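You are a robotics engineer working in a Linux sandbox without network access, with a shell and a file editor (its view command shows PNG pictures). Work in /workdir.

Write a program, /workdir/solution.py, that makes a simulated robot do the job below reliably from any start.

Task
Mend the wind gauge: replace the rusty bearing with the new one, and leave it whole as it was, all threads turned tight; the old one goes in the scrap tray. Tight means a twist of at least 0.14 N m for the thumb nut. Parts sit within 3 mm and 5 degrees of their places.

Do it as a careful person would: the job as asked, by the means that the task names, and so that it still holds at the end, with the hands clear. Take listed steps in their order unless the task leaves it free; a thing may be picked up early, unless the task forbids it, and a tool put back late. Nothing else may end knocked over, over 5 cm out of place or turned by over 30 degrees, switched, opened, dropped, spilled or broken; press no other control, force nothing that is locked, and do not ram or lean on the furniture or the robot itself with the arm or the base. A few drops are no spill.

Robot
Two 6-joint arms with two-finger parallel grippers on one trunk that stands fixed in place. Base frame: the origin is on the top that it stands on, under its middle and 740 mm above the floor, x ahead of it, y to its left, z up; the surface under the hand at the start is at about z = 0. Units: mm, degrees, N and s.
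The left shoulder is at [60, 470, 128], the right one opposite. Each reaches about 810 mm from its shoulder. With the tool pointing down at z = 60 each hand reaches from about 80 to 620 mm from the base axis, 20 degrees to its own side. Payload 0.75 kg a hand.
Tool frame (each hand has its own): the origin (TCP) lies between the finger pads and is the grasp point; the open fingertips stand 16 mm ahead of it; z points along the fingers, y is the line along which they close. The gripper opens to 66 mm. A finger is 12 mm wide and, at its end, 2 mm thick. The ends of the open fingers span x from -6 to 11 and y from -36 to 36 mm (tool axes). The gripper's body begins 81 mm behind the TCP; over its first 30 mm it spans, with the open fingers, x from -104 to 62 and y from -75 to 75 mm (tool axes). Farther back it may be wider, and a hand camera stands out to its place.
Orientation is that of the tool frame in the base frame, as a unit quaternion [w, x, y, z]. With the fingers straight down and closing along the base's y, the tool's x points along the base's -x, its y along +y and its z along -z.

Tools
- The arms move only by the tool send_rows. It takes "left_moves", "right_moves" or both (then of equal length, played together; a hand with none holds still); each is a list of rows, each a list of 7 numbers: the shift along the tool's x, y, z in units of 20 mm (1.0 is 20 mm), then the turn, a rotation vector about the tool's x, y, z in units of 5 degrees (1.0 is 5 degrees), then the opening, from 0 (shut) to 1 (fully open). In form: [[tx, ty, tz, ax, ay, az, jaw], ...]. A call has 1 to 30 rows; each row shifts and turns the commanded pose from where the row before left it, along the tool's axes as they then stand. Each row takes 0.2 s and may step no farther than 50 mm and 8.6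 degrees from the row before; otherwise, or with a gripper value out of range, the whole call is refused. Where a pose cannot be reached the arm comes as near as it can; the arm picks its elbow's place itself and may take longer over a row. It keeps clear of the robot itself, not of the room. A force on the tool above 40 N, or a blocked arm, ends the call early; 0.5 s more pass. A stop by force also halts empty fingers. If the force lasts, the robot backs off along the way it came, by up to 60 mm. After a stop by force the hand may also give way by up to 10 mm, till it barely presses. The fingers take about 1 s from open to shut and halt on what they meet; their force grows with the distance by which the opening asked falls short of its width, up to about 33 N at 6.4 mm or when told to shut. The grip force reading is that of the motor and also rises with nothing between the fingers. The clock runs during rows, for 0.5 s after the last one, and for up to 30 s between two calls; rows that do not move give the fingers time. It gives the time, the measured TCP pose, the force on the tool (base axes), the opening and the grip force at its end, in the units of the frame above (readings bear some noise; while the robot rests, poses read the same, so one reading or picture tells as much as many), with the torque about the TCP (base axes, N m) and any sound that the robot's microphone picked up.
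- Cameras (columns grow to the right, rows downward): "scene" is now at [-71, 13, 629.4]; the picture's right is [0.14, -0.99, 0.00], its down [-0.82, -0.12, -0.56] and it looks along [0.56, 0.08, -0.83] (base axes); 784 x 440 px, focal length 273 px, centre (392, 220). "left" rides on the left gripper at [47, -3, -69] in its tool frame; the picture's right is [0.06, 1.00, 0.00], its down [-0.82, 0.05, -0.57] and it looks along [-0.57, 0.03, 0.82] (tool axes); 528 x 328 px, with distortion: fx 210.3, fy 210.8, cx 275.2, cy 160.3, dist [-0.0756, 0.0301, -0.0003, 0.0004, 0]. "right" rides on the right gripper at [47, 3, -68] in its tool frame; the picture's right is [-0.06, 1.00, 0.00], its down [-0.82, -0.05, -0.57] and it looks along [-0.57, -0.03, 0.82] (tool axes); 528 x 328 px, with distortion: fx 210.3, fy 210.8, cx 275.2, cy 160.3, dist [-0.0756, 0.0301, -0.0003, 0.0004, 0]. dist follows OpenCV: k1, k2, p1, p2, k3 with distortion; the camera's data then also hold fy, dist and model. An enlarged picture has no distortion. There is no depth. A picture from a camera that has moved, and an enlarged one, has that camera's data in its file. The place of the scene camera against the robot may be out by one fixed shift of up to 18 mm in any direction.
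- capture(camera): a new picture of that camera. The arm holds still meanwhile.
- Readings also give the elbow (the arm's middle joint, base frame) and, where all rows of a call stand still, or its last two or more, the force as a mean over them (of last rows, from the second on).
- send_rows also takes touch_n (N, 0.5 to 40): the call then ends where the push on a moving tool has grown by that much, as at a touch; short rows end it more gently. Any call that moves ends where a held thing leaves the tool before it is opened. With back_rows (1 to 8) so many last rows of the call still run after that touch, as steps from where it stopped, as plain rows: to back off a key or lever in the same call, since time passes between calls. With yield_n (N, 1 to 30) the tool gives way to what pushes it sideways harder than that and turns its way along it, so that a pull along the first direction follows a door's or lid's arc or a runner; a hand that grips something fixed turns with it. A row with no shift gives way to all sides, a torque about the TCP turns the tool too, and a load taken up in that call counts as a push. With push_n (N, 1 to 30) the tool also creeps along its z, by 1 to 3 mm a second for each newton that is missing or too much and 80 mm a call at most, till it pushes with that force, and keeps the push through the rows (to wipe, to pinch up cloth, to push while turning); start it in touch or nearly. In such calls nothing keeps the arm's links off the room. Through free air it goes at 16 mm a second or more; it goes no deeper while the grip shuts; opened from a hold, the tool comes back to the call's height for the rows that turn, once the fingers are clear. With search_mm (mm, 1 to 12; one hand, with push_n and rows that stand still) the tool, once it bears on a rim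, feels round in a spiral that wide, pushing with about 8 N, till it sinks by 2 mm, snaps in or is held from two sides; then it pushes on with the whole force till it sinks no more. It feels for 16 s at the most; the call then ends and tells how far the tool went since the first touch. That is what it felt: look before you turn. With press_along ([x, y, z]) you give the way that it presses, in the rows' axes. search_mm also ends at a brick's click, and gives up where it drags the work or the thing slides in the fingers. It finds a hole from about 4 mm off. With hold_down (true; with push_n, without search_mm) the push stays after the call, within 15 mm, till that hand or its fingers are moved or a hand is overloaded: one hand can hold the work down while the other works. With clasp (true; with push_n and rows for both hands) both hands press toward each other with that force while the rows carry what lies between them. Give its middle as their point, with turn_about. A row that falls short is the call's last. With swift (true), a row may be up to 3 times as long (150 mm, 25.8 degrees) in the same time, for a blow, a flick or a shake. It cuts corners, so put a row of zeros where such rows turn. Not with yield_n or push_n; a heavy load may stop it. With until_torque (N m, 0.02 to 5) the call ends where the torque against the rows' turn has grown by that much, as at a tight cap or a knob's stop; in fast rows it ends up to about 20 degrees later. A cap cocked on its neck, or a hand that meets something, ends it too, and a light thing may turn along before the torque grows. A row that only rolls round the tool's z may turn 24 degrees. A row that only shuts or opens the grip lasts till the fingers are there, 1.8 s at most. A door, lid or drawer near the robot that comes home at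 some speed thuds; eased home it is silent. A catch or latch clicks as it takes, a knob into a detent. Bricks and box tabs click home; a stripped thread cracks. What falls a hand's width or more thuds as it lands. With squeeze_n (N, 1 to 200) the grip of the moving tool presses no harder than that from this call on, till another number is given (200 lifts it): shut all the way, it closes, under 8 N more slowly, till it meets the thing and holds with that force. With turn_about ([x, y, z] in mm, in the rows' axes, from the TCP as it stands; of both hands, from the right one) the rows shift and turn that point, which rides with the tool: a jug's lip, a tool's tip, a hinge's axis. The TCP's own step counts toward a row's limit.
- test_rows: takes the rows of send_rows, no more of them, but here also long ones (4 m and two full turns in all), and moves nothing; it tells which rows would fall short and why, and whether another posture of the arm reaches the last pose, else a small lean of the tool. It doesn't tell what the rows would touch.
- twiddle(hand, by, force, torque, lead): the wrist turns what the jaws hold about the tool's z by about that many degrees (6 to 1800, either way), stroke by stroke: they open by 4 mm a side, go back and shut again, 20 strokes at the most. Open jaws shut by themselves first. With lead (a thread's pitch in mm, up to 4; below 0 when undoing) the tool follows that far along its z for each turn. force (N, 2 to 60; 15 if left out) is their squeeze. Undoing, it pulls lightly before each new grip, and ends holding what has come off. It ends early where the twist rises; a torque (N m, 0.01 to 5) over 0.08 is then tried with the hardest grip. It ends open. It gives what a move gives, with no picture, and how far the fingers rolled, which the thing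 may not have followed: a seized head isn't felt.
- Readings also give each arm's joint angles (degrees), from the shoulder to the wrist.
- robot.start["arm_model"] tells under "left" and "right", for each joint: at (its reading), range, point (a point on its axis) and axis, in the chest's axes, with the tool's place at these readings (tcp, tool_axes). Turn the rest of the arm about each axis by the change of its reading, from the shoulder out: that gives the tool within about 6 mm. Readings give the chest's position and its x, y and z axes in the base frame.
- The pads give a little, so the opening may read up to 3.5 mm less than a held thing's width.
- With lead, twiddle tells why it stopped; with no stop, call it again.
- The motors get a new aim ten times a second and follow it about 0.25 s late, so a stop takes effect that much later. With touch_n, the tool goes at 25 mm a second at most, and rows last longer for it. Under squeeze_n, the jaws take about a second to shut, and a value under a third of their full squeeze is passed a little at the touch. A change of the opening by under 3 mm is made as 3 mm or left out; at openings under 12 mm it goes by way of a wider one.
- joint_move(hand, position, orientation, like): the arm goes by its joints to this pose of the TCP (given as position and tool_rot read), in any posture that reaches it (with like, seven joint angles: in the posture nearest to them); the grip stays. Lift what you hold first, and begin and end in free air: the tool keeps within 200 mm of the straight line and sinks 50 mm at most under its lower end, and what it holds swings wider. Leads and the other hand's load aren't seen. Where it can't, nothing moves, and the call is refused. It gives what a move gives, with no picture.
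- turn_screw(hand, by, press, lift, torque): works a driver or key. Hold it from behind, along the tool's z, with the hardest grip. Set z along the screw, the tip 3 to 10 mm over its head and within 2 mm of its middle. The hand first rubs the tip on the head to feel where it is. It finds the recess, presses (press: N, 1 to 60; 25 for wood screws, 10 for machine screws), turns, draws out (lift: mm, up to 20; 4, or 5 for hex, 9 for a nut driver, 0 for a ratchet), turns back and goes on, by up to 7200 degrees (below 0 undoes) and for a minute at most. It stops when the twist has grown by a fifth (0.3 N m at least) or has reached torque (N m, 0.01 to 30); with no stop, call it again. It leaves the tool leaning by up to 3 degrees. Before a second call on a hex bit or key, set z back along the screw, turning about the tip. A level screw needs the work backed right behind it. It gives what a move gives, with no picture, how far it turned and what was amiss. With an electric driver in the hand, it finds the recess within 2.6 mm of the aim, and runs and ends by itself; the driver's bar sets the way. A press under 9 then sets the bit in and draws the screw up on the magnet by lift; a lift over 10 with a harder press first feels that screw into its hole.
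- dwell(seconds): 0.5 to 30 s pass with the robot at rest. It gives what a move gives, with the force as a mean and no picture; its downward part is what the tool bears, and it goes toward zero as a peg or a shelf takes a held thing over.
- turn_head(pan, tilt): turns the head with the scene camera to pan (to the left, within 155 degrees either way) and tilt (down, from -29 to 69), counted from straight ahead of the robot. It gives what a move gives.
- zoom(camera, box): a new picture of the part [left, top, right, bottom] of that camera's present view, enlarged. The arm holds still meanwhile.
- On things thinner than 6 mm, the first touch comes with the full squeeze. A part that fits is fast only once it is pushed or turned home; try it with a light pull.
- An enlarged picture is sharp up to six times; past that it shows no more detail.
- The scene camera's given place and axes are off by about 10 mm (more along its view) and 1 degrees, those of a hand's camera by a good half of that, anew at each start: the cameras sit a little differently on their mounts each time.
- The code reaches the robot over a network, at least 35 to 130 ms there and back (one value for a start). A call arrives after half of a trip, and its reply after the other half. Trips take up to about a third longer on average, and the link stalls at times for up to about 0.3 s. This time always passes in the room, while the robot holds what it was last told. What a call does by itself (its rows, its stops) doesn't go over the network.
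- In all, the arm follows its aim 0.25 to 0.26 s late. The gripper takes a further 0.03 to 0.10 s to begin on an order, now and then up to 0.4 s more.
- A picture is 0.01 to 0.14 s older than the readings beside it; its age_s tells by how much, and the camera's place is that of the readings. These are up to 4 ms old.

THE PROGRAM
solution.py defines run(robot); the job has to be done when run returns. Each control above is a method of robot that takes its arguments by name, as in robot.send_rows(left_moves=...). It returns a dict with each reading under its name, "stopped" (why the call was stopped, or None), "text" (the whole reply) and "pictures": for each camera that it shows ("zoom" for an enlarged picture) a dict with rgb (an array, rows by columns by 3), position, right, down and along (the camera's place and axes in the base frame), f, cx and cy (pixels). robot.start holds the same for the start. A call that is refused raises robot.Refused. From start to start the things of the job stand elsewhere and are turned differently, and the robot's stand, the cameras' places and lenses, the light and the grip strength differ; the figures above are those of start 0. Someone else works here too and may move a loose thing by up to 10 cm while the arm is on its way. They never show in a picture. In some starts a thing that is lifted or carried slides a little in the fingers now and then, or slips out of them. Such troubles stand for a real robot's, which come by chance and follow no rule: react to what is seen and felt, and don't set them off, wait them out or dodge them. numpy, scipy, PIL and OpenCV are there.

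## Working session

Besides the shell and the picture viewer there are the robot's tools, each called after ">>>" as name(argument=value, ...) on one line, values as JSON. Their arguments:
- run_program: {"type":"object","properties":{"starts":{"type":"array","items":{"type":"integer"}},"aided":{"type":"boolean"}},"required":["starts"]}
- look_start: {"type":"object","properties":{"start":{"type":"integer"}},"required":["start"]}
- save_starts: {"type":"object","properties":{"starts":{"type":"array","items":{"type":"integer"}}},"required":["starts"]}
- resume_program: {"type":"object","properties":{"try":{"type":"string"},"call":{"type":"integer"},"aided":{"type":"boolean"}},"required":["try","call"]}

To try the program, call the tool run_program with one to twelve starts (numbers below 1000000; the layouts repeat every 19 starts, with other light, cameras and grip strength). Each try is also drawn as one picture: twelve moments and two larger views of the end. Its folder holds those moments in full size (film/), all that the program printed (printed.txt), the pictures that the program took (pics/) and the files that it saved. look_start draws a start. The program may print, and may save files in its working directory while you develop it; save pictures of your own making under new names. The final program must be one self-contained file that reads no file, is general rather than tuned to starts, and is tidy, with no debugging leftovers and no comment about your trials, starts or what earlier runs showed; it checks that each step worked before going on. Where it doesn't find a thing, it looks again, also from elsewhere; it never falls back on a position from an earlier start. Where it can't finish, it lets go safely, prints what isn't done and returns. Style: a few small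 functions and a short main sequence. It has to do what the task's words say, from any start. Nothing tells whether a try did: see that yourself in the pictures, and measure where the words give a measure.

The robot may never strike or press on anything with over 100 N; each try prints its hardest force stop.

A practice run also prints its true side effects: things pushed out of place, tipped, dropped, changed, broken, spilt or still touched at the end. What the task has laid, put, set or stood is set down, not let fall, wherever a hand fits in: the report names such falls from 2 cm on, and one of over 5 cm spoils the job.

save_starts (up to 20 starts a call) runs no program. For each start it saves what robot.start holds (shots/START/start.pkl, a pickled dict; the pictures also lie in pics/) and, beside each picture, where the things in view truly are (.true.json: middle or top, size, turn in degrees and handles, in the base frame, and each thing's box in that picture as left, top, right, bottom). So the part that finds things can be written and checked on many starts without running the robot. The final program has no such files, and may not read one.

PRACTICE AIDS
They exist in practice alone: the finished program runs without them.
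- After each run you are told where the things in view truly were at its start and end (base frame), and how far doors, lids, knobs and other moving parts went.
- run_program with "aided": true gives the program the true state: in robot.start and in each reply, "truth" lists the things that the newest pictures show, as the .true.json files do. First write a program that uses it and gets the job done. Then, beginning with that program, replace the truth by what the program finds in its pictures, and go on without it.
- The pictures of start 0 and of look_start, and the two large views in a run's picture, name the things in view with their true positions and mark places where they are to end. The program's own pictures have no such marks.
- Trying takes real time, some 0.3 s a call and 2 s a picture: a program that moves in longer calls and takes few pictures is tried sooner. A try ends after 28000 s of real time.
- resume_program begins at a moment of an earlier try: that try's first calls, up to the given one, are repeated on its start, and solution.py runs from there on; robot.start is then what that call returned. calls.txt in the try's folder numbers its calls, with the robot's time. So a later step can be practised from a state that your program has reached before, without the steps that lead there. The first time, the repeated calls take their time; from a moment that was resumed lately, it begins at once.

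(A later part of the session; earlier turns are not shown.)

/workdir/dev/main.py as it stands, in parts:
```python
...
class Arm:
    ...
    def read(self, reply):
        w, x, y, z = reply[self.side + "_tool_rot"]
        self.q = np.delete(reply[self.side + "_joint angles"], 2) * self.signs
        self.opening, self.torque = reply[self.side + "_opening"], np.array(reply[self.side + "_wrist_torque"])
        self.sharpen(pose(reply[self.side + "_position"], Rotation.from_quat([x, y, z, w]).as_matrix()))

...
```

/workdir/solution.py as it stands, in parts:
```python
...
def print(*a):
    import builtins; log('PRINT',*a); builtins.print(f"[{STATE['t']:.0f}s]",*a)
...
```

```bash
cd /workdir && sed -n 400,900p dev/main.py
```

```text
        score = (found * wanted).sum(2).mean(1) * blur ** 0.5
        for colour, likeness in maps.items():
            spots = pixels[:, len(P):][:, colours == colour]
            score += sample(cv2.GaussianBlur(likeness, (0, 0), blur), spots).sum((1, 2)) / len(patches)
        best = Z[np.argsort(0.005 * (Z ** 2).sum(1) - score)[:50]]
        mean, cov = best.mean(0), 0.85 * np.cov(best.T) + 0.15 * cov
    return mean


class Fit:
    """The shapes fitted to a view, from the pose T in the camera's frame and a twist S z with z about 1."""

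    def __init__(self, view, shapes, T, S):
        z = search(view, shapes, T, S)
        z = z + search(view, shapes, nudge(T, S @ z), 0.25 * S) * 0.25
        self.quality = self.colour = self.evidence = 0
        for sigma in (3, 2, 1.5, 1, 1):
            self.pose = nudge(T, S @ z)
            P, normals = view.edges(shapes, self.pose, 4)
            if len(P) < 12:
                return
            miss, clear = view.nearest_edges(P, normals, sigma)
            slopes = view.f * np.c_[normals, -(normals * P[:, :2]).sum(1) / P[:, 2]] / P[:, 2:] @ self.pose[:3, :3]
            J = np.c_[slopes, np.cross(apply(inv(self.pose), P), slopes)] @ S
            trust = clear * min(1, 60 / len(P)) / ((0.5 * sigma) ** 2 + (0.2 * view.f / P[:, 2]) ** 2)
            step = np.zeros(len(z))
            for _ in range(6):
                weighted = J.T * trust / (1 + (2 * (miss - J @ step) / sigma) ** 2) ** 2
                self.cov = inv(weighted @ J + np.eye(len(z)))
                step = self.cov @ (weighted @ miss - z)
            z = z + step
        self.z, self.pose = z, nudge(T, S @ z)
        self.quality = np.mean(clear * (np.abs(miss - J @ step) < np.maximum(1.2, 0.3 * view.f / P[:, 2])))
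        self.evidence = len(P) * (self.quality - 0.4)
        patches, colours = view.patches(shapes, self.pose)
        self.colour = sum(sample(view.likeness(c), view.project(patches[colours == c])[None]).sum()
                          for c in set(colours)) / len(colours) if len(colours) else 1

    def good(self, quality=0.4):
        return self.quality > quality and self.colour > (0.05 if self.quality > 0.65 else 0.2)


def grid(xs, ys):
    return np.stack(np.meshgrid(xs, ys, [0.0]), -1)[:, :, 0]


def likely_poses(view, shapes, ways, places, known=()):
    """Where on a grid of places the shapes, in one of these ways, stand out by their colours from the known bodies."""
    middle, scores, weight = places.mean((0, 1)), [], np.ones(view.size[::-1], np.float32)
    for points in known:
        pixels = np.clip(view.project(apply(inv(view.camera), points)), -5000, 5000)
        cv2.fillConvexPoly(weight, cv2.convexHull(pixels.astype(np.int32)), 0.25)
    weight = cv2.erode(weight, np.ones((5, 5)))
    maps = {shape.colour: weight * view.likeness(shape.colour) for shape in shapes if shape.colour in COLOURS}
    for way in ways:
        P, colours = view.patches(shapes, inv(view.camera) @ pose(middle) @ way)
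        spots = list(zip(apply(view.camera, P) - middle, colours))[::len(P) // 60 + 1]
        score = sum((view.at(maps[colour], places + spot) / len(spots) for spot, colour in spots), 0 * places[..., 0])
        scores.append(score - 0.7 * cv2.GaussianBlur(score, (0, 0), 5))
    best, which = np.max(scores, 0), np.argmax(scores, 0)
    peaks = zip(*np.nonzero((best == cv2.dilate(best, np.ones((7, 7)))) & (best > 0.04)))
    return [pose(places[peak]) @ ways[which[peak]] for peak in sorted(peaks, key=lambda peak: -best[peak])]


def find_leaflet(view):
    """Points on the standing leaflet, from the line where its white face meets the table, or None."""
    places = grid(np.arange(100, 720, 3), np.arange(-520, 780, 3))
    white = cv2.morphologyEx(np.uint8(view.at(view.tint[..., 2], places) > 0.27), cv2.MORPH_CLOSE, np.ones((3, 3)))
    patches = cv2.findContours(white, cv2.RETR_EXTERNAL, cv2.CHAIN_APPROX_SIMPLE)[0]
    if not patches:
        return None
    columns, rows = cv2.approxPolyDP(cv2.convexHull(max(patches, key=cv2.contourArea)), 3, True)[:, 0].T
    corners = places[rows, columns]
    eye = view.camera[:3, 3]
    a, b = max(zip(corners, np.roll(corners, -1, 0)),
               key=lambda ends: np.cross(np.subtract(*ends), eye - ends[0])[2] / norm(ends[0] + ends[1]))
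    if norm(b - a) < 200:
        return None
    half = max(420 - norm(a - b) / 2, 210) + 20
    u, v = grid(np.linspace(-half, half, 30), np.arange(-8, 201, 8)).reshape(-1, 3).T[:2]
    return apply(pose((a + b) / 2) @ turn("z", heading(a - b)), np.c_[u, -v, 287 - 2.76 * np.abs(v - 96)])


def camera_pose(picture):
    axes = np.array([picture["right"], picture["down"], picture["along"]]).T
    return pose(picture["position"], Rotation.from_matrix(axes).as_matrix())


def enlarge(robot, name, lens, camera, points, margin):
    """An enlarged picture of the points, with a margin round them."""
    P = apply(inv(camera), points)
    size = np.array(lens["rgb"].shape[1::-1])
    pixels = np.clip([lens["cx"], lens["cy"]] + lens["f"] * P[:, :2] / np.maximum(P[:, 2:], 10), 0, size)
    pad = max(lens["f"] * margin / np.maximum(P[:, 2], 30).min(), size[1] / 16)
    box = np.r_[np.maximum(pixels.min(0) - pad, 0), np.minimum(pixels.max(0) + pad, size)]
    return robot.zoom(camera=name, box=[int(v) for v in box])["pictures"]["zoom"]


class Head:
    """The scene camera, turned to the bench, and the correction of its pose."""

    def __init__(self, robot, pan, tilt):
        robot.turn_head(pan=pan, tilt=tilt)
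        self.robot, self.lens = robot, robot.capture(camera="scene")["pictures"]["scene"]
        self.camera = camera_pose(self.lens)

    def look(self, points, margin, blockers=()):
        return View(enlarge(self.robot, "scene", self.lens, self.camera, points, margin), self.camera, blockers)


# ---------------------------------------------------------------- arms

UPPER_ARM, FOREARM, HAND = np.array([59.55, 0, 300]), 300, 199.75
JOINT_RANGE = np.array([(-75.5, 75.5), (-100, 67), (6, 172), (-165, 165), (10, 122), (-165, 165)])
# Deviations of an arm's error, which holds the offsets of its joints, of its stand and of its camera's mount.
FIRST_DOUBT = np.r_[1, 1, 1.5, 2.5, 2.5, 2.5, 15, 15, 2, 4, 4, 7, np.radians([0.6] * 3)]
DRIFT = np.r_[0.05, 0.1, 0.1, 0.1, 0.1, 0.1, 0.6, 0.6, 0.6, np.zeros(6)]
SURPRISE = np.r_[0.173 * FIRST_DOUBT[:9], np.zeros(6)]
STILL = np.array([0.05, 0.05, 0.07, 0.2, 0.12, 0.3])
TUCKED = np.array([0, -28, 87, 0, 113, 0])
FULL_OPENING = 66
FLIP = turn("y", 180)


def hand_pose(position, yaw, tilt, roll=0):
    """The tool pointing down, then swung toward the heading yaw by tilt, its camera underneath."""
    return pose(position) @ turn("z", yaw) @ turn("y", -tilt) @ turn("x", roll) @ FLIP


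def raised(T):
    """The pose over T at which hand and load pass over the mast."""
    return up(max(MAST_TOP + 34 - T[2, 3], 0)) @ T


def lag(q):
    """How far the joints stay behind their orders: by their weight, and either way by friction."""
    load = 0.73 * np.sin(np.radians(q[1] + 11)) + 0.45
    return np.array([0, -1.15 * load, -0.55, 0, -0.05, 0]), np.array([0.27, 0.16 + 0.5 * load, 0.46, 0.12, 0.06, 0.24])


class Arm:
    """One arm: its joints, the error of its readings as its camera has found it, and its moves."""

    def __init__(self, robot, side):
        self.robot, self.side, self.shunned, self.stopped = robot, side, [], False
        self.held = self.hold = self.grip = self.source = None
        model = robot.start["arm_model"][side]
        self.shoulder = np.add(model["point"][1], robot.start["chest position"])
        self.signs = np.array([1, 1, 1, 1, 1, 1]) if side == "right" else np.array([-1, 1, 1, -1, 1, -1])
        self.error, self.doubt = np.zeros(15), np.diag(FIRST_DOUBT ** 2)
        self.read(robot.start)
        self.lens = robot.start["pictures"][side]
        self.given_mount = inv(self.reading) @ camera_pose(self.lens)
        self.order = self.sent = self.q + lag(self.q)[0]
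        self.friction, self.jaw, self.gap = np.zeros(6), FULL_OPENING, FULL_OPENING

    def frames(self, q):
        """The poses of the shoulder, the elbow, the wrist and the tool."""
        shoulder = pose(self.shoulder) @ turn("z", q[0]) @ turn("y", q[1])
        elbow = shoulder @ pose(UPPER_ARM) @ turn("y", q[2])
        wrist = elbow @ up(FOREARM) @ turn("z", q[3]) @ turn("y", q[4])
        return shoulder, elbow, wrist, wrist @ turn("z", q[5]) @ up(HAND)

    def tool(self, error=None):
        """The true pose of the tool."""
        error = self.error if error is None else error
        return pose(error[6:9]) @ self.frames(self.q + error[:6])[3]

    def mount(self, error=None):
        """The true pose of the camera on the tool."""
        return nudge(self.given_mount, (self.error if error is None else error)[9:])

    def joints(self, T, margin=0):
        """The joint readings that bring the tool truly to T, or None."""
        x, y, z = apply(T, (0, 0, -HAND)) - self.shoulder - self.error[6:9]
        upper, span = norm(UPPER_ARM), norm([x, y, z])
        if span > upper + FOREARM - 4 - 3 * margin:
            return None
        crook = np.degrees(np.arctan2(UPPER_ARM[0], UPPER_ARM[2]))
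        bend = np.arccos((span ** 2 - upper ** 2 - FOREARM ** 2) / (2 * upper * FOREARM))
        lift = np.arctan2(np.hypot(x, y), z) - np.arctan2(FOREARM * np.sin(bend), upper + FOREARM * np.cos(bend))
        q = [heading((x, y)), np.degrees(lift) - crook, np.degrees(bend) + crook]
        W = (turn("z", q[0]) @ turn("y", q[1] + q[2])).T @ T
        q = np.r_[q, heading(W[:2, 2]), lean(W), heading((-W[2, 0], W[2, 1]))] - self.error[:6]
        return q if np.all((q > JOINT_RANGE[:, 0] + margin) & (q < JOINT_RANGE[:, 1] - margin)) else None

    def serves(self, T, margin):
        """Tells whether the arm reaches T and the pose over it, with that margin."""
        return self.joints(T, margin) is not None and self.joints(raised(T), margin) is not None

    def read(self, reply):
        w, x, y, z = reply[self.side + "_tool_rot"]
        self.q = np.delete(reply[self.side + "_joint angles"], 2) * self.signs
        self.opening, self.torque = reply[self.side + "_opening"], np.array(reply[self.side + "_wrist_torque"])
        self.sharpen(pose(reply[self.side + "_position"], Rotation.from_quat([x, y, z, w]).as_matrix()))

    def sharpen(self, reading):
        """Refine the rounded joint readings by the finer reading of the tool's pose."""
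        self.reading, rough = reading, self.frames(self.q)[3]
        scale = np.array([0.6, 0.6, 0.6, 28, 28, 28])
        J = np.array([twist_between(rough, self.frames(self.q + d)[3]) * scale for d in np.eye(6)]).T
        self.q = self.q + np.linalg.solve(J.T @ J + np.eye(6), J.T @ (twist_between(rough, reading) * scale))

    def send(self, rows, **options):
        before = self.q
        try:
            reply = self.robot.send_rows(**{self.side + "_moves": rows}, **options)
        except self.robot.Refused as refusal:
            self.order = self.sent
            raise Trouble(f"a move was refused: {refusal}") from refusal
        self.read(reply)
        self.doubt += np.diag(DRIFT ** 2) * min(0.03 + np.abs(self.q - before).max() / 30, 1)
        self.stopped = reply["stopped"] or "out of reach" in reply["text"]
        if self.stopped:
            self.order = self.q + lag(self.q)[0]
        self.sent = self.order

    def row(self, start, end):
        step = twist_between(self.frames(start)[3], self.frames(end)[3])
        return np.r_[step[:3] / 20, np.degrees(step[3:]) / 5, self.jaw / FULL_OPENING].round(6).tolist()

    def follow(self, path, free=True, **options):
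        """Drive the joints along the path, each led by its lag; in free air, learn from the miss."""
        rows, start, last, way = [], self.q, self.q, np.zeros(6)
        for q in path + path[-1:]:
            moving = np.abs(q - last) > STILL
            way, last = np.where(moving, np.sign(q - last), way), np.where(moving, q, last)
            sag, friction = lag(q)
            order = np.where(moving, q + sag + way * (friction + self.friction), self.order)
            rows.append(self.row(self.order, order))
            self.order = order
        for first in range(0, len(rows), 30):
            self.send(rows[first:first + 30], **options)
            if self.stopped:
                return False
        if free:
            miss = np.clip(last - self.q, -0.6, 0.6)
            self.order = self.order - 0.6 * miss * np.abs(way)
            self.friction = np.clip(self.friction + 0.15 * miss * way * (np.abs(last - start) > 1.5), -0.15, 0.3)
        return True

    def coordinates(self, T):
        """Bearing and distance from the shoulder, height, yaw against that bearing, tilt and roll."""
        yaw, pitch, roll = Rotation.from_matrix((T @ FLIP)[:3, :3]).as_euler("ZYX", degrees=True)
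        out = T[:2, 3] - self.shoulder[:2]
        return np.array([heading(out), norm(out), T[2, 3], wrap(yaw - heading(out)), -pitch, roll])

    def path(self, A, B, step):
        """Joint readings along the way from A to B, which swings round the shoulder, or None."""
        a, b = self.coordinates(A), self.coordinates(B)
        length = norm((b - a)[:3] * [np.radians(max(a[1], b[1])), 1, 1])
        count = int(max(length / step, (abs((b - a)[0] + (b - a)[3]) + norm((b - a)[4:])) / 6)) + 1
        path = []
        for bearing, distance, height, yaw, tilt, roll in np.linspace(a, b, count + 1)[1:]:
            position = apply(pose([*self.shoulder[:2], 0]) @ turn("z", bearing), (distance, 0, height))
            path.append(self.joints(hand_pose(position, bearing + yaw, tilt, roll)))
        return None if any(q is None for q in path) else path

    def move(self, T, step=25, **options):
        """Go to T; tells whether the arm got through."""
        path = self.path(self.tool(), T, step)
        need(path is not None, f"the {self.side} arm can't reach {T[:3, 3].round()}")
        return self.follow(path, **options)

    def settle(self, T, tolerance=1, step=12):
        """Go to T and make up for what the joints fell short."""
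        miss = np.zeros(3)
        for _ in range(6):
            need(self.move(T, step), f"the {self.side} arm was stopped")
            before, miss = miss, (self.tool() - T)[:3, 3]
            need(min(before[2], miss[2]) < 5, f"the {self.side} hand has come down on something")
            if norm(miss * [1, 1, 0.7]) < tolerance:
                break

    def swing(self, goal):
        """Go to these joint readings, all joints in step."""
        path = np.linspace(self.q, goal, int(np.abs(goal - self.q) @ [0.8, 1, 0.8, 1, 0.8, 0.8] / 5) + 2)
        need(self.follow(list(path[1:])), f"the {self.side} arm was stopped")

    def tuck(self, waist):
        """Draw the hand in and up, and turn the arm to this reading."""
        self.swing(np.r_[self.q[0], TUCKED[1:]])
        self.swing(np.r_[waist, TUCKED[1:]])

    def roll(self, angle, step=22, **options):
        """Turn the wrist alone, to this reading."""
        path = np.linspace(self.q, np.r_[self.q[:5], angle], int(abs(angle - self.q[5]) / step) + 2)
        return self.follow(list(path[1:]), free=False, **options)

    def set_jaw(self, opening, **options):
        self.jaw = min(opening, FULL_OPENING)
        self.send([self.row(self.q, self.q)] * 2, **options)

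    def allows(self, T):
        """Ask the robot whether it would go down to T, and shun that pose if not."""
        high, low = self.joints(raised(T)), self.joints(up(-6) @ T)
        if high is not None and low is not None:
            path = np.vstack([np.linspace(self.order, high, 12), np.linspace(high, low, 5)[1:]])
            rows = [self.row(a, b) for a, b in zip(path, path[1:])]
            if "fall short" not in self.robot.test_rows(**{self.side + "_moves": rows})["text"]:
                return True
        self.shunned.append((T, np.inf))
        return False

    def look(self, points, margin, blockers=()):
        picture = enlarge(self.robot, self.side, self.lens, self.tool() @ self.mount(), points, margin)
        return View(picture, self.tool() @ self.mount(), blockers, inv(self.mount()), self.opening)

    def learn(self, view, shapes, expected, quality):
        """Fit shapes that the camera should see at expected(error), and correct the error by that."""
        seen = expected(self.error)
        effect = np.array([twist_between(seen, expected(self.error + d)) for d in np.eye(15) * 1e-3]).T / 1e-3
        root = np.linalg.cholesky(self.doubt)
        fit = Fit(view, shapes, seen, effect @ root)
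        if fit.quality < 0.72:
            wider = np.linalg.cholesky(self.doubt + np.diag(SURPRISE ** 2))
            refit = Fit(view, shapes, seen, effect @ wider)
            if refit.quality > fit.quality + 0.02:
                fit, root = refit, wider
        if fit.good(quality):
            self.error, self.doubt = self.error + root @ fit.z, root @ fit.cov @ root.T
        return fit.good(quality)

    def find_fingers(self):
        """Find how the camera truly sits on the hand, from the open fingertips."""
        shapes = fingers(self.opening)
        view = self.look(cloud(shapes, self.tool()), 2)
        view.tool = None
        return self.learn(view, shapes, lambda error: inv(self.mount(error)), 0.85)


# ---------------------------------------------------------------- planning

BODY = [(47, 0, -72, 17), (38, 0, -97, 22), (-82, 0, -120, 27), (-45, 0, -130, 24), (0, 56, -102, 22),
        (0, -56, -102, 22), (0, 0, -100, 24), (0, 0, -135, 36), (0, 0, -170, 36), (0, 0, -205, 36)]
FINGER = [(2, 3, 8, 5), (1, 6, -4, 9), (0, 8, -20, 13), (0, 10, -42, 17), (0, 10, -68, 20), (0, 20, -98, 22)]
TABLE = grid(np.arange(-30, 620, 6), np.arange(-540, 560, 6))


def gap_for(part):
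    return min(part.width + 24, FULL_OPENING)


def hand_balls(gap):
    """Balls (x, y, z, radius) that cover the hand."""
    finger = np.add(FINGER, [0, gap / 2, 0, 0])
    return np.vstack([BODY, finger, finger * [1, -1, 1, 1]])


def grip_pose(part, yaw, tilt):
    """The tool in the part's frame, with the fingertips kept off the face that the part stands on."""
    corner = 5 * (abs(np.cos(np.radians(tilt))) + abs(np.sin(np.radians(tilt))))
    height = part.grip + corner if abs(tilt) < 90 else part.shapes[0].profile[:, 1].max() - part.grip - corner
    return hand_pose((0, 0, height), yaw, tilt) @ pose((-min(abs(tilt) / 8, 2.5), 0, -11))


def grips_for(part, start, goal):
    """The grips that keep the hand over the table at both poses, and their cost."""
    if part.rest(start) or part.rest(goal):
        grips = [grip_pose(part, yaw, tilt) for yaw in (0, 180) for tilt in range(-150, 151, 5)]
        return [(grip, 0) for grip in grips if max(lean(start @ grip @ FLIP), lean(goal @ grip @ FLIP)) < 53]
    tilts = part.tilts if max(start[2, 3], goal[2, 3]) > 30 else part.tilts + (20, 10, 0, 45, -20, 50, -35)
    return [(grip_pose(part, yaw, tilt), 0.4 * rank) for rank, tilt in enumerate(tilts) for yaw in part.yaws]


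def alike(part, place):
    """The poses that count as this place, and their cost: where the heading shows, it is kept if it can be."""
    cost = 20 if part.period or part.rest(place) % 180 else 0
    return [(pose(place[:3, 3]) @ turn("z", angle) @ pose(R=place[:3, :3]), cost if angle else 0)
            for angle in range(0, 360, part.period or 10)]


def strain(arm, T, balls, obstacles, margin):
    """How awkward and how crowded a pose of the hand is; infinite where it can't be taken with that margin."""
    if not arm.serves(T, margin):
        return np.inf
    q = arm.joints(T)
    elbow, wrist = (frame[:3, 3] for frame in arm.frames(q)[1:3])
    centres = np.vstack([apply(T, balls[:, :3]), np.linspace(wrist, elbow, 7)[1:5]])
    radii = np.r_[balls[:, 3], [40] * 4]
    room = obstacles.query(centres, distance_upper_bound=65)[0] - radii
    if room.min() < 3 * (margin - 2.5) or (centres[:, 2] - radii)[:len(BODY)].min() < 8:
        return np.inf
    reach = norm(T[:2, 3] - arm.shoulder[:2])
    awkward = np.array([(reach - 370) / 220, max(230 - reach, 0) / 40, q[3] / 90, q[5] / 110, max(30 - q[4], 0) / 15])
    shunned = sum(cost for other, cost in arm.shunned if norm((T - other)[:3, 3]) < 25 and apart(T, other, 120) < 25)
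    return awkward @ awkward + 3 * (np.maximum(1 - room / 25, 0) ** 2).sum() + shunned + 2 * (not arm.serves(T, 4.5))


def pillar(x, y, radius, height):
    return cloud([Solid(None, [(0, 0), (radius, 0), (radius, height), (0, height)])], pose((x, y, 0)), 900)


def cheapest(options):
    return sorted((option for option in options if option[0] < np.inf), key=lambda option: option[0])


class Bench:
    """Where the things are, and the ways to move them."""

    def __init__(self, arms):
        self.arms, self.things = arms, make_parts()
        self.base, self.tray, *self.parts = self.things
        self.new, self.old, self.nut = self.parts[0], self.parts[1], self.parts[-1]
        self.leaflet, self.fixtures = np.zeros((0, 3)), [pillar(0, 0, 50, 600)]
        for arm in arms:
            self.fixtures += [pillar(*arm.shoulder[:2], 112, 40), pillar(*arm.shoulder[:2], 62, 150)]

    def on_mast(self, place):
        return place is not None and norm((place - self.base.pose)[:2, 3]) < 8

    def near_leaflet(self, T):
        return norm(self.leaflet - T[:3, 3], axis=1).min() < 110

    def stack(self):
        return [part for part in self.parts if self.on_mast(part.pose)]

    def seat(self, part):
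        return self.base.pose @ up(part.seat) @ turn("z", part.heading)

    def ground(self):
        """A grid of places on the table, and on the gauge's dial where that covers it."""
        return TABLE + (norm(TABLE - self.base.pose[:3, 3], axis=2, keepdims=True) < 76) * [0, 0, 10]

    def others(self, *skipped):
        """Shapes and poses of all but these things."""
        return [(t.shapes, t.pose) for t in self.things if t not in skipped and t.pose is not None]

    def obstacles(self, part, place):
        """Points on what a hand must keep off as it holds the part at a place."""
        base = self.base.shapes[:2] if self.on_mast(place) else self.base.shapes
        things = self.others(part, self.base) + [(base, self.base.pose)]
        return np.vstack([self.leaflet, *self.fixtures] + [cloud(shapes, T, 400) for shapes, T in things])

    def free_spots(self, part, rest=0):
        """Places on the table with room for the part, each at several headings, and their cost."""
        kept = [cloud(p.shapes, p.berth) for p in self.parts if p is not part and p.berth is not None]
        if part is not self.new and self.new.pose is not None and not self.on_mast(self.new.pose):
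            kept.append(pillar(*self.new.pose[:2, 3], 50, 1))
        obstacles = cKDTree(np.vstack([self.obstacles(part, np.eye(4)), *kept])[:, :2])
        outline, spots = cloud(part.shapes, part.lying(rest), 30), []
        for place in grid(np.arange(140, 500, 30), np.arange(-360, 390, 30)).reshape(-1, 3):
            by_leaflet = 8 * max(1 - norm((self.leaflet - place)[:, :2], axis=1).min() / 140, 0) ** 2
            for angle in range(0, 360, 20):
                spot = pose(place) @ turn("z", angle)
                if angle == 0 or part.period:
                    room = obstacles.query(apply(spot, outline)[:, :2])[0].min()
                if room > 20:
                    spots.append((spot @ part.lying(rest), by_leaflet + 4 * max(1 - room / 60, 0) ** 2))
        need(spots, f"there is no room for the {part.name}")
        return spots

    def legs(self, part, start, goals, margin):
        """Ways to bring a part from start to one of the goals, good ones first: an arm, a grip and a goal."""
        balls, there = hand_balls(gap_for(part)), cKDTree(self.obstacles(part, goals[0][0]))
        here = cKDTree(np.vstack([self.obstacles(part, start), cloud(part.shapes, start)]))
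        picks = cheapest((strain(arm, start @ grip, balls, here, margin) + extra, arm, grip)
                         for grip, extra in grips_for(part, start, goals[0][0]) for arm in self.arms)
        if not (part.period or part.rest(start) or part.rest(goals[0][0])):
            picks = cheapest({(pick[1], round(lean(pick[2]))): pick for pick in picks[::-1]}.values())
        batch = 99 if len(goals) < 99 else 3
        for first in range(0, 6 * batch, batch):
            for _, *leg in cheapest((cost + extra + strain(arm, goal @ grip, balls, there, margin), arm, grip, goal)
                                    for cost, arm, grip in picks[first:first + batch] for goal, extra in goals):
                yield leg

    def routes(self, part, goals, margin):
        """First legs of the ways to one of the goals: straight there, else by a stop on the table."""
        rest, stops = part.rest(part.pose), set()
        for part.pose, _ in alike(part, part.pose)[::4] if rest == 180 else [(part.pose, 0)]:
            yield from self.legs(part, part.pose, goals, margin)
        for arm, grip, stop in self.legs(part, part.pose, self.free_spots(part, rest), margin):
            key = tuple(stop[:2, 2:].round().flat)
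            if key not in stops and any(self.legs(part, stop, goals, margin)):
                yield arm, grip, stop
            stops.add(key)

    def next_leg(self, part, goal):
        """The arm, the grip and the place for a part's next move: more upright, aside or toward its goal."""
        rest = part.rest(part.pose)
        if rest or goal is None:
            goals = self.free_spots(part, min(other for other in part.rests if other >= rest - 90))
        else:
            goals = alike(part, goal)
        for margin in (2.5, 1.3):
            for leg in self.routes(part, goals, margin):
                return leg
        raise Trouble(f"there is no way to move the {part.name}")

    def reserve_berths(self):
        """Keep places on the table free for the bulky parts, which come off after small ones."""
        poses = [(part, part.pose) for part in self.stack()]
        for part, _ in poses[::-1]:
            if part.period:
                part.berth = self.next_leg(part, None)[2]
            part.pose = None
        for part, T in poses:
            part.pose = T

    def handiest(self, arm, goals):
        """The goal that suits how the part sits in the fingers, or None; off the mast it may land askew."""
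```

```bash
cd /workdir && sed -n 900,1410p dev/main.py
```

```text
        """The goal that suits how the part sits in the fingers, or None; off the mast it may land askew."""
        balls, obstacles = hand_balls(gap_for(arm.held)), cKDTree(self.obstacles(arm.held, goals[0][0]))
        skew = twist_between(inv(arm.grip), arm.hold) * [0, 0, 0, 1, 1, 0]
        for share in (0,) if self.on_mast(goals[0][0]) else (0, 0.5, 1):
            landings = ((nudge(goal, share * skew), extra) for goal, extra in goals)
            for _, goal in cheapest((extra + strain(arm, goal @ inv(arm.hold), balls, obstacles, 1), goal)
                                    for goal, extra in landings)[:8]:
                if arm.allows(goal @ inv(arm.hold)):
                    return goal


# ---------------------------------------------------------------- working

PITCH, STROKE, TIGHT = 1.25, 300, 0.14


class Job(Bench):
    """The robot at the bench."""

    def __init__(self, robot):
        super().__init__([Arm(robot, side) for side in ("left", "right")])
        self.robot, self.head, self.tight = robot, None, False

    # ------------------------------------------------------------ looking

    def mast_shapes(self, parts):
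        return self.base.shapes + [shape for part in parts for shape in placed(part.shapes[:1], up(part.seat))]

    def find_gauge(self):
        """Find the gauge with the head, and level the head's pose on it."""
        shapes, S = self.mast_shapes(self.parts[1:]), np.diag([10, 10, 15, 0.02, 0.02, 0])
        for guess in likely_poses(self.head.look(TABLE.reshape(-1, 3), 0), shapes, [np.eye(4)], TABLE)[:4]:
            view = self.head.look(cloud(shapes, guess), 45)
            fit = Fit(view, shapes, inv(view.camera) @ guess, S)
            if fit.good():
                found = view.camera @ fit.pose
                self.base.pose = up(-found[2, 3]) @ upright(found)
                self.head.camera = self.base.pose @ inv(fit.pose)
                for part in self.parts[1:]:
                    part.pose = self.seat(part)
                return True
        return False

    def find_scene(self):
        """Find the gauge and the leaflet behind it; where they don't show, turn the head another way."""
        for pan, tilt in ((4, 59), (10, 54), (-2, 63), (16, 58)):
            self.head = Head(self.robot, pan, tilt)
            self.make_room(self.head)
            leaflet = find_leaflet(self.head.look(TABLE.reshape(-1, 3), 150)) if self.find_gauge() else None
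            if leaflet is not None:
                self.leaflet = leaflet
                return
        raise Trouble("the gauge and its leaflet aren't seen")

    def sight_mast(self, arm, margin=12):
        """Correct the hand's pose by the gauge: its base, its mast and the rings on that."""
        shapes, hidden_by = self.mast_shapes(self.stack()), [(part.shapes[1:], part.pose) for part in self.stack()]
        if arm.held:
            hidden_by.append((arm.held.shapes, arm.tool() @ arm.hold))
        view = arm.look(cloud(shapes, self.base.pose), margin, hidden_by)
        return arm.learn(view, shapes, lambda error: inv(arm.tool(error) @ arm.mount(error)) @ self.base.pose, 0.5)

    def spot(self, eye, thing, guesses, shift, rise, angle):
        """How surely a thing lies within about shift, rise and angle of one of these poses, and where."""
        hidden_by, found = self.others(thing), [(0, 0, None)]
        if eye in self.arms and eye.held:
            hidden_by.append((eye.held.shapes, eye.tool() @ eye.hold))
        view = eye.look(np.vstack([cloud(thing.shapes, guess) for guess in guesses]), 8 + 2 * shift, hidden_by)
        for guess in guesses:
            S, axes = np.zeros((6, 4)), guess[:3, :3].T
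            S[:3, :3], S[3:, 3] = axes * [shift, shift, rise], axes[:, 2] * np.radians(angle)
            fit = Fit(view, thing.shapes, inv(view.camera) @ guess, S)
            if fit.good():
                sureness = fit.quality * min(fit.colour / 0.4, 1) * (0.7 if thing.rest(guess) else 1)
                found.append((fit.evidence, sureness, view.camera @ fit.pose))
        return max(found, key=lambda finding: finding[0])[1:]

    def sight(self, eye, thing, shift, angle):
        """Find a thing near where it is thought to be; tells whether it is there."""
        sureness, found = self.spot(eye, thing, [thing.pose], shift, min(shift, 2), angle)
        if sureness:
            thing.pose = found
        return sureness > 0

    def sight_held(self, arm):
        """Find how the part sits in the fingers, where it may have slid; the nut's lobes blur a small tilt."""
        part, axes, fits = arm.held, arm.hold[:3, :3].T, []
        view = arm.look(cloud(part.shapes[:1], arm.tool() @ arm.hold), 24 if part.period else 12)
        for scale in (1, 3, 5):
            S = np.zeros((6, 6))
            S[:3, :3] = axes * [1.5 * scale, 0.5, 1.5 * scale]
            S[3:, 3:] = np.radians(np.c_[4 * scale * axes[:, 1], scale * np.cross(axes[:, 1], [0, 0, 1]),
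                                         [0, 0, 3 * scale if part.period else 0]])
            fits.append(Fit(view, part.shapes, inv(arm.mount()) @ arm.hold, S))
            if fits[-1].good(0.7):
                break
        fit = max(fits, key=lambda fit: fit.quality * fit.good())
        if fit.good():
            hold = arm.mount() @ fit.pose
            blurred = part is self.nut and lean(inv(arm.hold) @ hold) < 6
            arm.hold = pose(hold[:3, 3], arm.hold[:3, :3]) if blurred else hold
        return fit.good()

    def scan(self, eye, thing):
        """The surest finding of a thing in all that an eye sees, on the mast and on the table."""
        view, findings = eye.look(TABLE.reshape(-1, 3), 0), [(0, None)]
        ways = [turn("z", angle) for angle in range(0, thing.period or 1, 10)]
        if thing.seat and all(part.seat != thing.seat for part in self.stack()):
            heights = [thing.seat] if thing.period else sorted({thing.seat, SHOULDER, SHOULDER + 4, THREAD_TOP})
            foot = self.base.pose[None, None, :3, 3]
            for guess in likely_poses(view, thing.shapes, [up(z) @ way for z in heights for way in ways], foot):
                findings.append(self.spot(eye, thing, [up(z - guess[2, 3]) @ guess for z in heights], 0.7, 2, 8))
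        known = [self.leaflet] + [cloud([shape], T) for shapes, T in self.others(thing) for shape in shapes]
        places = likely_poses(view, thing.shapes, ways, self.ground(), known)
        for place in [place for place in places if norm((place - self.base.pose)[:2, 3]) > 30][:5]:
            if max(sureness for sureness, _ in findings) < 0.55:
                guesses = [place @ way for way in thing.tumbled()]
                findings.append(self.spot(eye, thing, guesses, 6, 2, 8 if thing.period else 20))
        return max(findings, key=lambda finding: finding[0])

    def locate(self, thing, first=0):
        """Look for a thing from this outlook on, till it is surely seen: with the head, then with the hands."""
        thing.pose, findings = None, []
        outlooks = [(self.head, None)] + [(arm, T) for arm in self.arms for T in self.lookouts(arm)[:3]]
        for eye, T in outlooks[first:] + outlooks[:first]:
            self.make_room(eye)
            if T is not None:
                self.travel(eye, T)
            findings.append(self.scan(eye, thing))
            if findings[-1][0] > 0.45:
                break
        thing.pose = max(findings, key=lambda finding: finding[0])[1]
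        need(thing.pose is not None, f"the {thing.name} is nowhere to be seen")

    def lookouts(self, arm):
        """Poses from which a hand sees the gauge from several sides."""
        bearing, poses = arm.coordinates(self.base.pose @ FLIP)[0], []
        for swing, back, height, tilt in ((0, 110, 325, 10), (-50, 60, 280, 0), (50, 60, 280, 10), (0, 90, 250, 30)):
            spot = self.base.pose[:3, 3] - back * turn("z", bearing + swing)[:3, 0] + [0, 0, height]
            inward = (arm.shoulder + [240, 0, 0] - spot) * [1, 1, 0]
            tries = (hand_pose(spot + k * inward, bearing + swing, tilt) for k in np.arange(0, 1, 0.04))
            poses += [T for T in tries if arm.joints(T, 5) is not None][:1]
        return poses

    def calibrate(self, arm):
        """Let a hand find its own fingers, and the gauge from several sides."""
        knows_fingers, sightings = False, 0
        for T in self.lookouts(arm) * 2:
            self.travel(arm, T)
            knows_fingers = knows_fingers or arm.find_fingers()
            sightings += self.sight_mast(arm, 15 if sightings else 50)
            if knows_fingers and sightings >= 4:
                return
        raise Trouble(f"the {arm.side} hand can't make out the gauge")

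    def recentre(self, arm):
        """Shift what the head has found by as much as a hand found it off."""
        shift = pose(arm.error[6:9] * [-1, -1, 0])
        arm.error[6:8] = 0
        self.head.camera, self.leaflet = shift @ self.head.camera, apply(shift, self.leaflet)
        for thing in [self.base, *self.stack()]:
            thing.pose = shift @ thing.pose

    def survey(self):
        """Find the things, and how the hands truly stand to the gauge."""
        self.find_scene()
        far, near = sorted(self.arms, key=lambda arm: -norm(arm.shoulder - self.base.pose[:3, 3]))
        for thing in self.stack():
            if thing.period:
                self.locate(thing)
        self.calibrate(far)
        self.recentre(far)
        self.locate(self.tray)
        self.calibrate(near)
        for part in self.stack():
            if part.period:
                self.sight(near, part, 0.7, 3)
                part.heading = heading((inv(self.base.pose) @ part.pose)[:2, 0])
        self.locate(self.new)
        self.reserve_berths()

    # ------------------------------------------------------------ moving

    def retire(self, arm):
        if np.abs(arm.q - TUCKED).max() > 5:
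            if arm.tool()[2, 3] < MAST_TOP + 30:
                arm.move(raised(arm.tool()))
            arm.tuck(0)

    def make_room(self, user):
        """Tuck away the arms that could be in the way of this arm, or of the head's view."""
        for arm in self.arms:
            if arm is not user:
                self.retire(arm)

    def travel(self, arm, T):
        """Go up, across and down to T, with the other arm out of the way and clear of the leaflet."""
        self.make_room(arm)
        need(arm.joints(T) is not None, f"the {arm.side} arm can't reach {T[:3, 3].round()}")
        over = apart(pose((0, 0, T[2, 3] - arm.tool()[2, 3])) @ arm.tool(), T, 60) < 25
        for waypoint in [T] if over else [raised(arm.tool()), raised(T), T]:
            q, path = arm.joints(waypoint), arm.path(arm.tool(), waypoint, 25)
            if q is None or np.abs(q - arm.q).max() < 1:
                continue
            across = norm((waypoint - arm.tool())[:2, 3]) > 40
            if path is None or across and any(self.near_leaflet(arm.frames(p)[3]) for p in path):
                arm.tuck(q[0])
                arm.swing(q)
            else:
                need(arm.move(waypoint), f"the {arm.side} arm was stopped")

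    def plan(self, part, goal):
        for _ in range(15):
            arm, grip, place = self.next_leg(part, goal)
            self.make_room(arm)
            if arm.allows(part.pose @ grip) and arm.allows(place @ grip):
                return arm, grip, place
        raise Trouble(f"the {part.name} is out of reach")

    # ------------------------------------------------------------ taking

    def reach_for(self, arm, part):
        """Bring the open fingers round a part."""
        arm.jaw = arm.gap = gap_for(part)
        gone = f"the {part.name} isn't where it was"
        self.travel(arm, up(25 if part.pose[2, 3] > 150 else 50) @ part.pose @ arm.grip)
        if self.on_mast(part.pose):
            need(self.sight_mast(arm) and self.sight(arm, part, 0.7, 4), gone)
        else:
            need(self.sight(arm, part, 6, 6), gone)
            arm.settle(up(22) @ part.pose @ arm.grip, 2)
            need(self.sight(arm, part, 2, 3), gone)
        arm.settle(part.pose @ arm.grip)

    def grasp(self, arm, part):
        arm.hold = inv(arm.tool()) @ part.pose
        arm.hold[1, 3] = 0
        arm.set_jaw(0)
        need(abs(arm.opening - part.width + 1.5) < 4, f"the fingers missed the {part.name}")
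        arm.held, part.pose = part, None

    def comes_up(self, arm):
        """Pull lightly; tells whether the held part comes along."""
        before = arm.tool()
        arm.move(up(8) @ before, 4, free=False)
        return arm.tool()[2, 3] - before[2, 3] > 3

    def lift(self, arm):
        need(arm.move(raised(arm.tool()), 12, free=False) and arm.opening > 12, f"the {arm.held.name} slipped out")

    def take(self, arm, part, grip):
        arm.grip = grip
        self.reach_for(arm, part)
        arm.source, part.berth = self.seat(part) if self.on_mast(part.pose) else part.pose, None
        if part is self.nut and self.on_mast(part.pose):
            self.unscrew(arm)
        else:
            self.grasp(arm, part)
        self.lift(arm)
        need(self.sight_held(arm), f"the {part.name} isn't seen in the fingers")

    # ------------------------------------------------------------ putting

    def hover(self, arm, goals, height):
        """Bring the held part over the handiest of the goals, anew where it slides; gives that goal."""
        for _ in range(4):
            hold, goal = arm.hold, self.handiest(arm, goals)
            need(goal is not None, f"the {arm.held.name} sits askew in the fingers")
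            self.travel(arm, up(height) @ goal @ inv(hold))
            need(self.sight_held(arm) or not self.on_mast(goal), f"the {arm.held.name} isn't seen in the fingers")
            if apart(hold, arm.hold, 40) < 3:
                return goal
        raise Trouble(f"the {arm.held.name} keeps sliding")

    def lower(self, arm, goal):
        """Lower the held part onto what lies at the goal, till the hand stays behind its order."""
        for depth in (2.5, 6.5, 10.5):
            T = up(-depth) @ goal @ inv(arm.hold)
            if not arm.move(T, 8, free=False) or arm.tool()[2, 3] - T[2, 3] > 1.8:
                break
        need((arm.tool() @ arm.hold - goal)[2, 3] < 12, f"the {arm.held.name} doesn't go down")

    def let_go(self, arm, place):
        part, arm.held = arm.held, None
        part.pose = upright(place) @ turn("y", part.rest(place))
        arm.set_jaw(arm.gap if self.on_mast(place) else part.width + 10)
        arm.move(up(25 if place[2, 3] > 150 else 40) @ arm.tool(), 12)

    def set_down(self, arm, goals):
        part, goal = arm.held, self.hover(arm, goals, 30)
        arm.settle(up(10) @ goal @ inv(arm.hold), 2.5)
        self.lower(arm, goal)
        self.let_go(arm, goal)
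        need(self.sight(arm, part, 3, 4), f"the {part.name} isn't where it was put")

    def set_in_tray(self, arm):
        self.hover(arm, alike(self.old, self.goal(self.old)), 70)
        need(self.sight(arm, self.tray, 8, 5), "the tray isn't where it was")
        self.set_down(arm, alike(self.old, self.goal(self.old)))

    def aim_at_mast(self, arm, goals):
        """Bring the held part's bore just over the mast's tip; gives the goal below."""
        goal = self.hover(arm, goals, MAST_TOP + 12 - arm.held.seat)
        over = up(MAST_TOP + 10 - arm.held.seat) @ goal
        for _ in range(2):
            need(self.sight_mast(arm), "the gauge isn't seen")
            arm.settle(over @ inv(arm.hold), 1)
        need(self.sight_held(arm), f"the {arm.held.name} isn't seen in the fingers")
        arm.settle(up(-6) @ over @ inv(arm.hold), 0.8)
        return goal

    def ease_down(self, arm, T):
        """Go down to T, circling a little where the held part catches; tells whether it passed."""
        for radius, angle in [(0, 0)] + [(radius, angle) for radius in (1.2, 2.2) for angle in range(0, 360, 72)]:
            if not arm.move(pose(radius * turn("z", angle)[:3, 0]) @ T, 25 if radius else 3, free=False):
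                break
            if arm.tool()[2, 3] - T[2, 3] < 3.5:
                return True
        return False

    def thread_on(self, arm, goals):
        """Pass the held part's bore over the mast's tip and shoulder, anew where it sticks; gives the goal below."""
        for _ in range(3):
            goal = self.aim_at_mast(arm, goals)
            if all(self.ease_down(arm, up(z - 8 - arm.held.seat) @ goal @ inv(arm.hold)) for z in (MAST_TOP, SHOULDER)):
                return goal
            self.lift(arm)
        raise Trouble(f"the {arm.held.name} doesn't go on the mast")

    def slide_on(self, arm, goals):
        part, goal = arm.held, self.thread_on(arm, goals)
        arm.move(up(4) @ goal @ inv(arm.hold), 8, free=False)
        need(arm.opening > 12, f"the {part.name} slipped out")
        self.lower(arm, goal)
        self.let_go(arm, goal)
        need(self.sight_mast(arm) and self.sight(arm, part, 1, 4), f"the {part.name} isn't on its seat")

    def put(self, arm, place):
        if self.on_mast(place) and arm.held is self.nut:
            self.screw_on(arm)
        elif self.on_mast(place):
            self.slide_on(arm, alike(arm.held, place))
        elif self.in_tray(place):
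            self.set_in_tray(arm)
        else:
            self.set_down(arm, alike(arm.held, place))

    # ------------------------------------------------------------ the nut

    def regrip_nut(self, arm, wrist):
        """With the fingers open, wind the wrist to this reading and take hold of the nut on its axis."""
        arm.roll(wrist)
        self.nut.pose = pose(self.nut.pose[:3, 3]) @ turn("z", heading(arm.tool()[:2, 0]) - heading(arm.grip[:2, 0]))
        arm.settle(self.nut.pose @ arm.grip)
        self.grasp(arm, self.nut)

    def release_nut(self, arm, height):
        arm.held, self.nut.pose = None, self.base.pose @ up(np.clip(height, self.nut.seat, THREAD_TOP))
        arm.set_jaw(self.nut.width + 10)

    def unscrew(self, arm):
        for _ in range(14):
            height = self.nut.pose[2, 3]
            self.regrip_nut(arm, STROKE / 2)
            arm.move(up(2) @ arm.tool(), free=False)
            arm.roll(-STROKE / 2)
            if self.comes_up(arm):
                return
            self.release_nut(arm, height + PITCH * STROKE / 360)
        raise Trouble("the nut doesn't come off")

    def twist(self, arm, angle):
        """Turn the wrist clockwise to this reading; gives the torque that it takes."""
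        arm.roll(angle)
        return -arm.torque @ arm.tool()[:3, 2]

    def start_nut(self, arm):
        """Set the nut on the mast's tip with the wrist wound back, and turn till the thread holds it."""
        yaw = arm.coordinates(self.base.pose @ FLIP)[0] + STROKE / 2 - heading(-inv(arm.hold)[:2, 0])
        goals = [(pose(self.seat(self.nut)[:3, 3]) @ turn("z", yaw - less), less) for less in (0, 20)]
        for _ in range(4):
            goal = self.aim_at_mast(arm, goals)
            need(lean(arm.hold @ FLIP) < 4, "the nut sits askew in the fingers")
            self.lower(arm, up(THREAD_TOP - self.nut.seat) @ goal)
            if (arm.tool() @ arm.hold)[2, 3] < THREAD_TOP + 2.5:
                arm.roll(STROKE / 2, 10)
                if not self.comes_up(arm):
                    return self.release_nut(arm, THREAD_TOP - PITCH * STROKE / 360)
            self.lift(arm)
        raise Trouble("the nut doesn't take the thread")

    def run_nut_down(self, arm):
        for _ in range(14):
            height = self.nut.pose[2, 3]
            self.regrip_nut(arm, -STROKE / 2)
            arm.move(up(-1.5) @ arm.tool(), free=False)
            runs = arm.roll(STROKE / 2, 10, until_torque=0.1)
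            self.release_nut(arm, height - PITCH * (arm.q[5] + STROKE / 2) / 360)
            if not runs:
                return
        raise Trouble("the nut doesn't come to a stop")

    def tighten_nut(self, arm):
        """Turn on in small steps, up to twice the twist asked for; gives the twist beyond the wrist's friction."""
        arm.roll(-60)
        idle = np.mean([self.twist(arm, angle) for angle in (-55, -50, -45)])
        self.regrip_nut(arm, -40)
        twists = [0]
        for angle in range(-38, 60, 2):
            twists.append(self.twist(arm, angle) - idle)
            if np.mean(twists[-2:]) > 2 * TIGHT:
                break
        self.let_go(arm, self.seat(self.nut))
        return np.convolve(twists, [0.5, 0.5]).max()

    def screw_on(self, arm):
        self.start_nut(arm)
        self.run_nut_down(arm)
        self.tight = self.tighten_nut(arm) > 1.5 * TIGHT
        need(self.tight, "the nut doesn't get tight")
        need(self.sight_mast(arm) and self.sight(arm, self.nut, 1.5, 0), "the nut isn't on its seat")

    # ------------------------------------------------------------ steps of the job

    def goal(self, part):
        return up(4 - self.tray.pose[2, 3]) @ self.tray.pose if part is self.old else self.seat(part)

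    def in_tray(self, place):
        return np.all(np.abs((inv(self.tray.pose) @ place)[:2, 3]) < (50, 35))

    def is_home(self, part):
        if part.pose is None or part is self.nut and not self.tight:
            return False
        if part is self.old:
            return self.in_tray(part.pose) and not part.rest(part.pose)
        off = inv(self.seat(part)) @ part.pose
        return norm(off[:3, 3]) < 2.5 and (not part.period or abs(wrap(heading(off[:2, 0]), part.period)) < 2.6)

    def free_hand(self, arm):
        """Put down what the fingers still hold, if need be where it came from, or open them, and go clear."""
        if arm.held:
            arm.set_jaw(0)
            if arm.opening > 12 and self.comes_up(arm):
                self.lift(arm)
                self.sight_held(arm)
                spot = self.handiest(arm, self.free_spots(arm.held))
                self.put(arm, arm.source if spot is None else upright(spot))
            arm.held = None
        if arm.jaw == 0:
            arm.set_jaw(arm.gap)
        self.retire(arm)

    def recover(self, part, failures):
        """Empty the hands and find the part again, from elsewhere if that has not helped so far."""
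        for arm in sorted(self.arms, key=lambda arm: arm.tool()[2, 3]):
            self.free_hand(arm)
        self.locate(part, max(failures - 2, 0))
        self.locate(self.tray)

    def move_part(self, part, home):
        """Bring a part home, or else aside onto the table; where a step fails, take stock and start over."""
        unsure, tried, failures = False, [], 0
        for _ in range(18):
            try:
                if unsure:
                    self.recover(part, failures)
                if self.is_home(part) if home else not self.on_mast(part.pose) and not part.rest(part.pose):
                    return
                arm, grip, place = self.plan(part, self.goal(part) if home else None)
                unsure, tried = part.rest(part.pose) > 0, [(arm, part.pose @ grip), (arm, place @ grip)]
                self.take(arm, part, grip)
                self.put(arm, place)
            except Trouble as trouble:
                print(f"Starting over: {trouble}.")
                unsure, failures = True, failures + 1
                for arm, T in tried:
                    arm.shunned.append((T, 0.7))
            if failures == 12:
                break
        raise Trouble(f"the {part.name} can't be moved to its place")

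    def leave(self):
        """Set down whatever is still held, and draw both hands clear."""
        for arm in sorted(self.arms, key=lambda arm: arm.tool()[2, 3]) * 3:
            try:
                self.free_hand(arm)
            except Trouble as trouble:
                print(f"The {arm.side} hand isn't clear yet: {trouble}.")


def describe(part, home):
    return f"put the {part.name} in its place" if home else f"take off the {part.name}"


def run(robot):
    job = Job(robot)
    upper_parts = job.parts[2:]
    steps = [(part, False) for part in upper_parts[::-1]] + [(part, True) for part in [job.old, job.new, *upper_parts]]
    try:
        job.survey()
        while steps:
            job.move_part(*steps[0])
            steps.pop(0)
        print("The wind gauge is mended.")
    except (Trouble, robot.Refused) as trouble:
        print(f"Giving up: {trouble}. Not done: {', '.join(describe(*step) for step in steps)}.")
    finally:
        job.leave()
```

```bash
cd /workdir && cp dev/main.py dev/main_v6.py && cp dev/main.py solution.py && python3 -c "import ast;ast.parse(open('solution.py').read())" && grep -nE "truth|open\(|pickle" solution.py; python3 -c "print([s%19 for s in range(4009,4021)])"
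```

```text
[0, 1, 2, 3, 4, 5, 6, 7, 8, 9, 10, 11]
```

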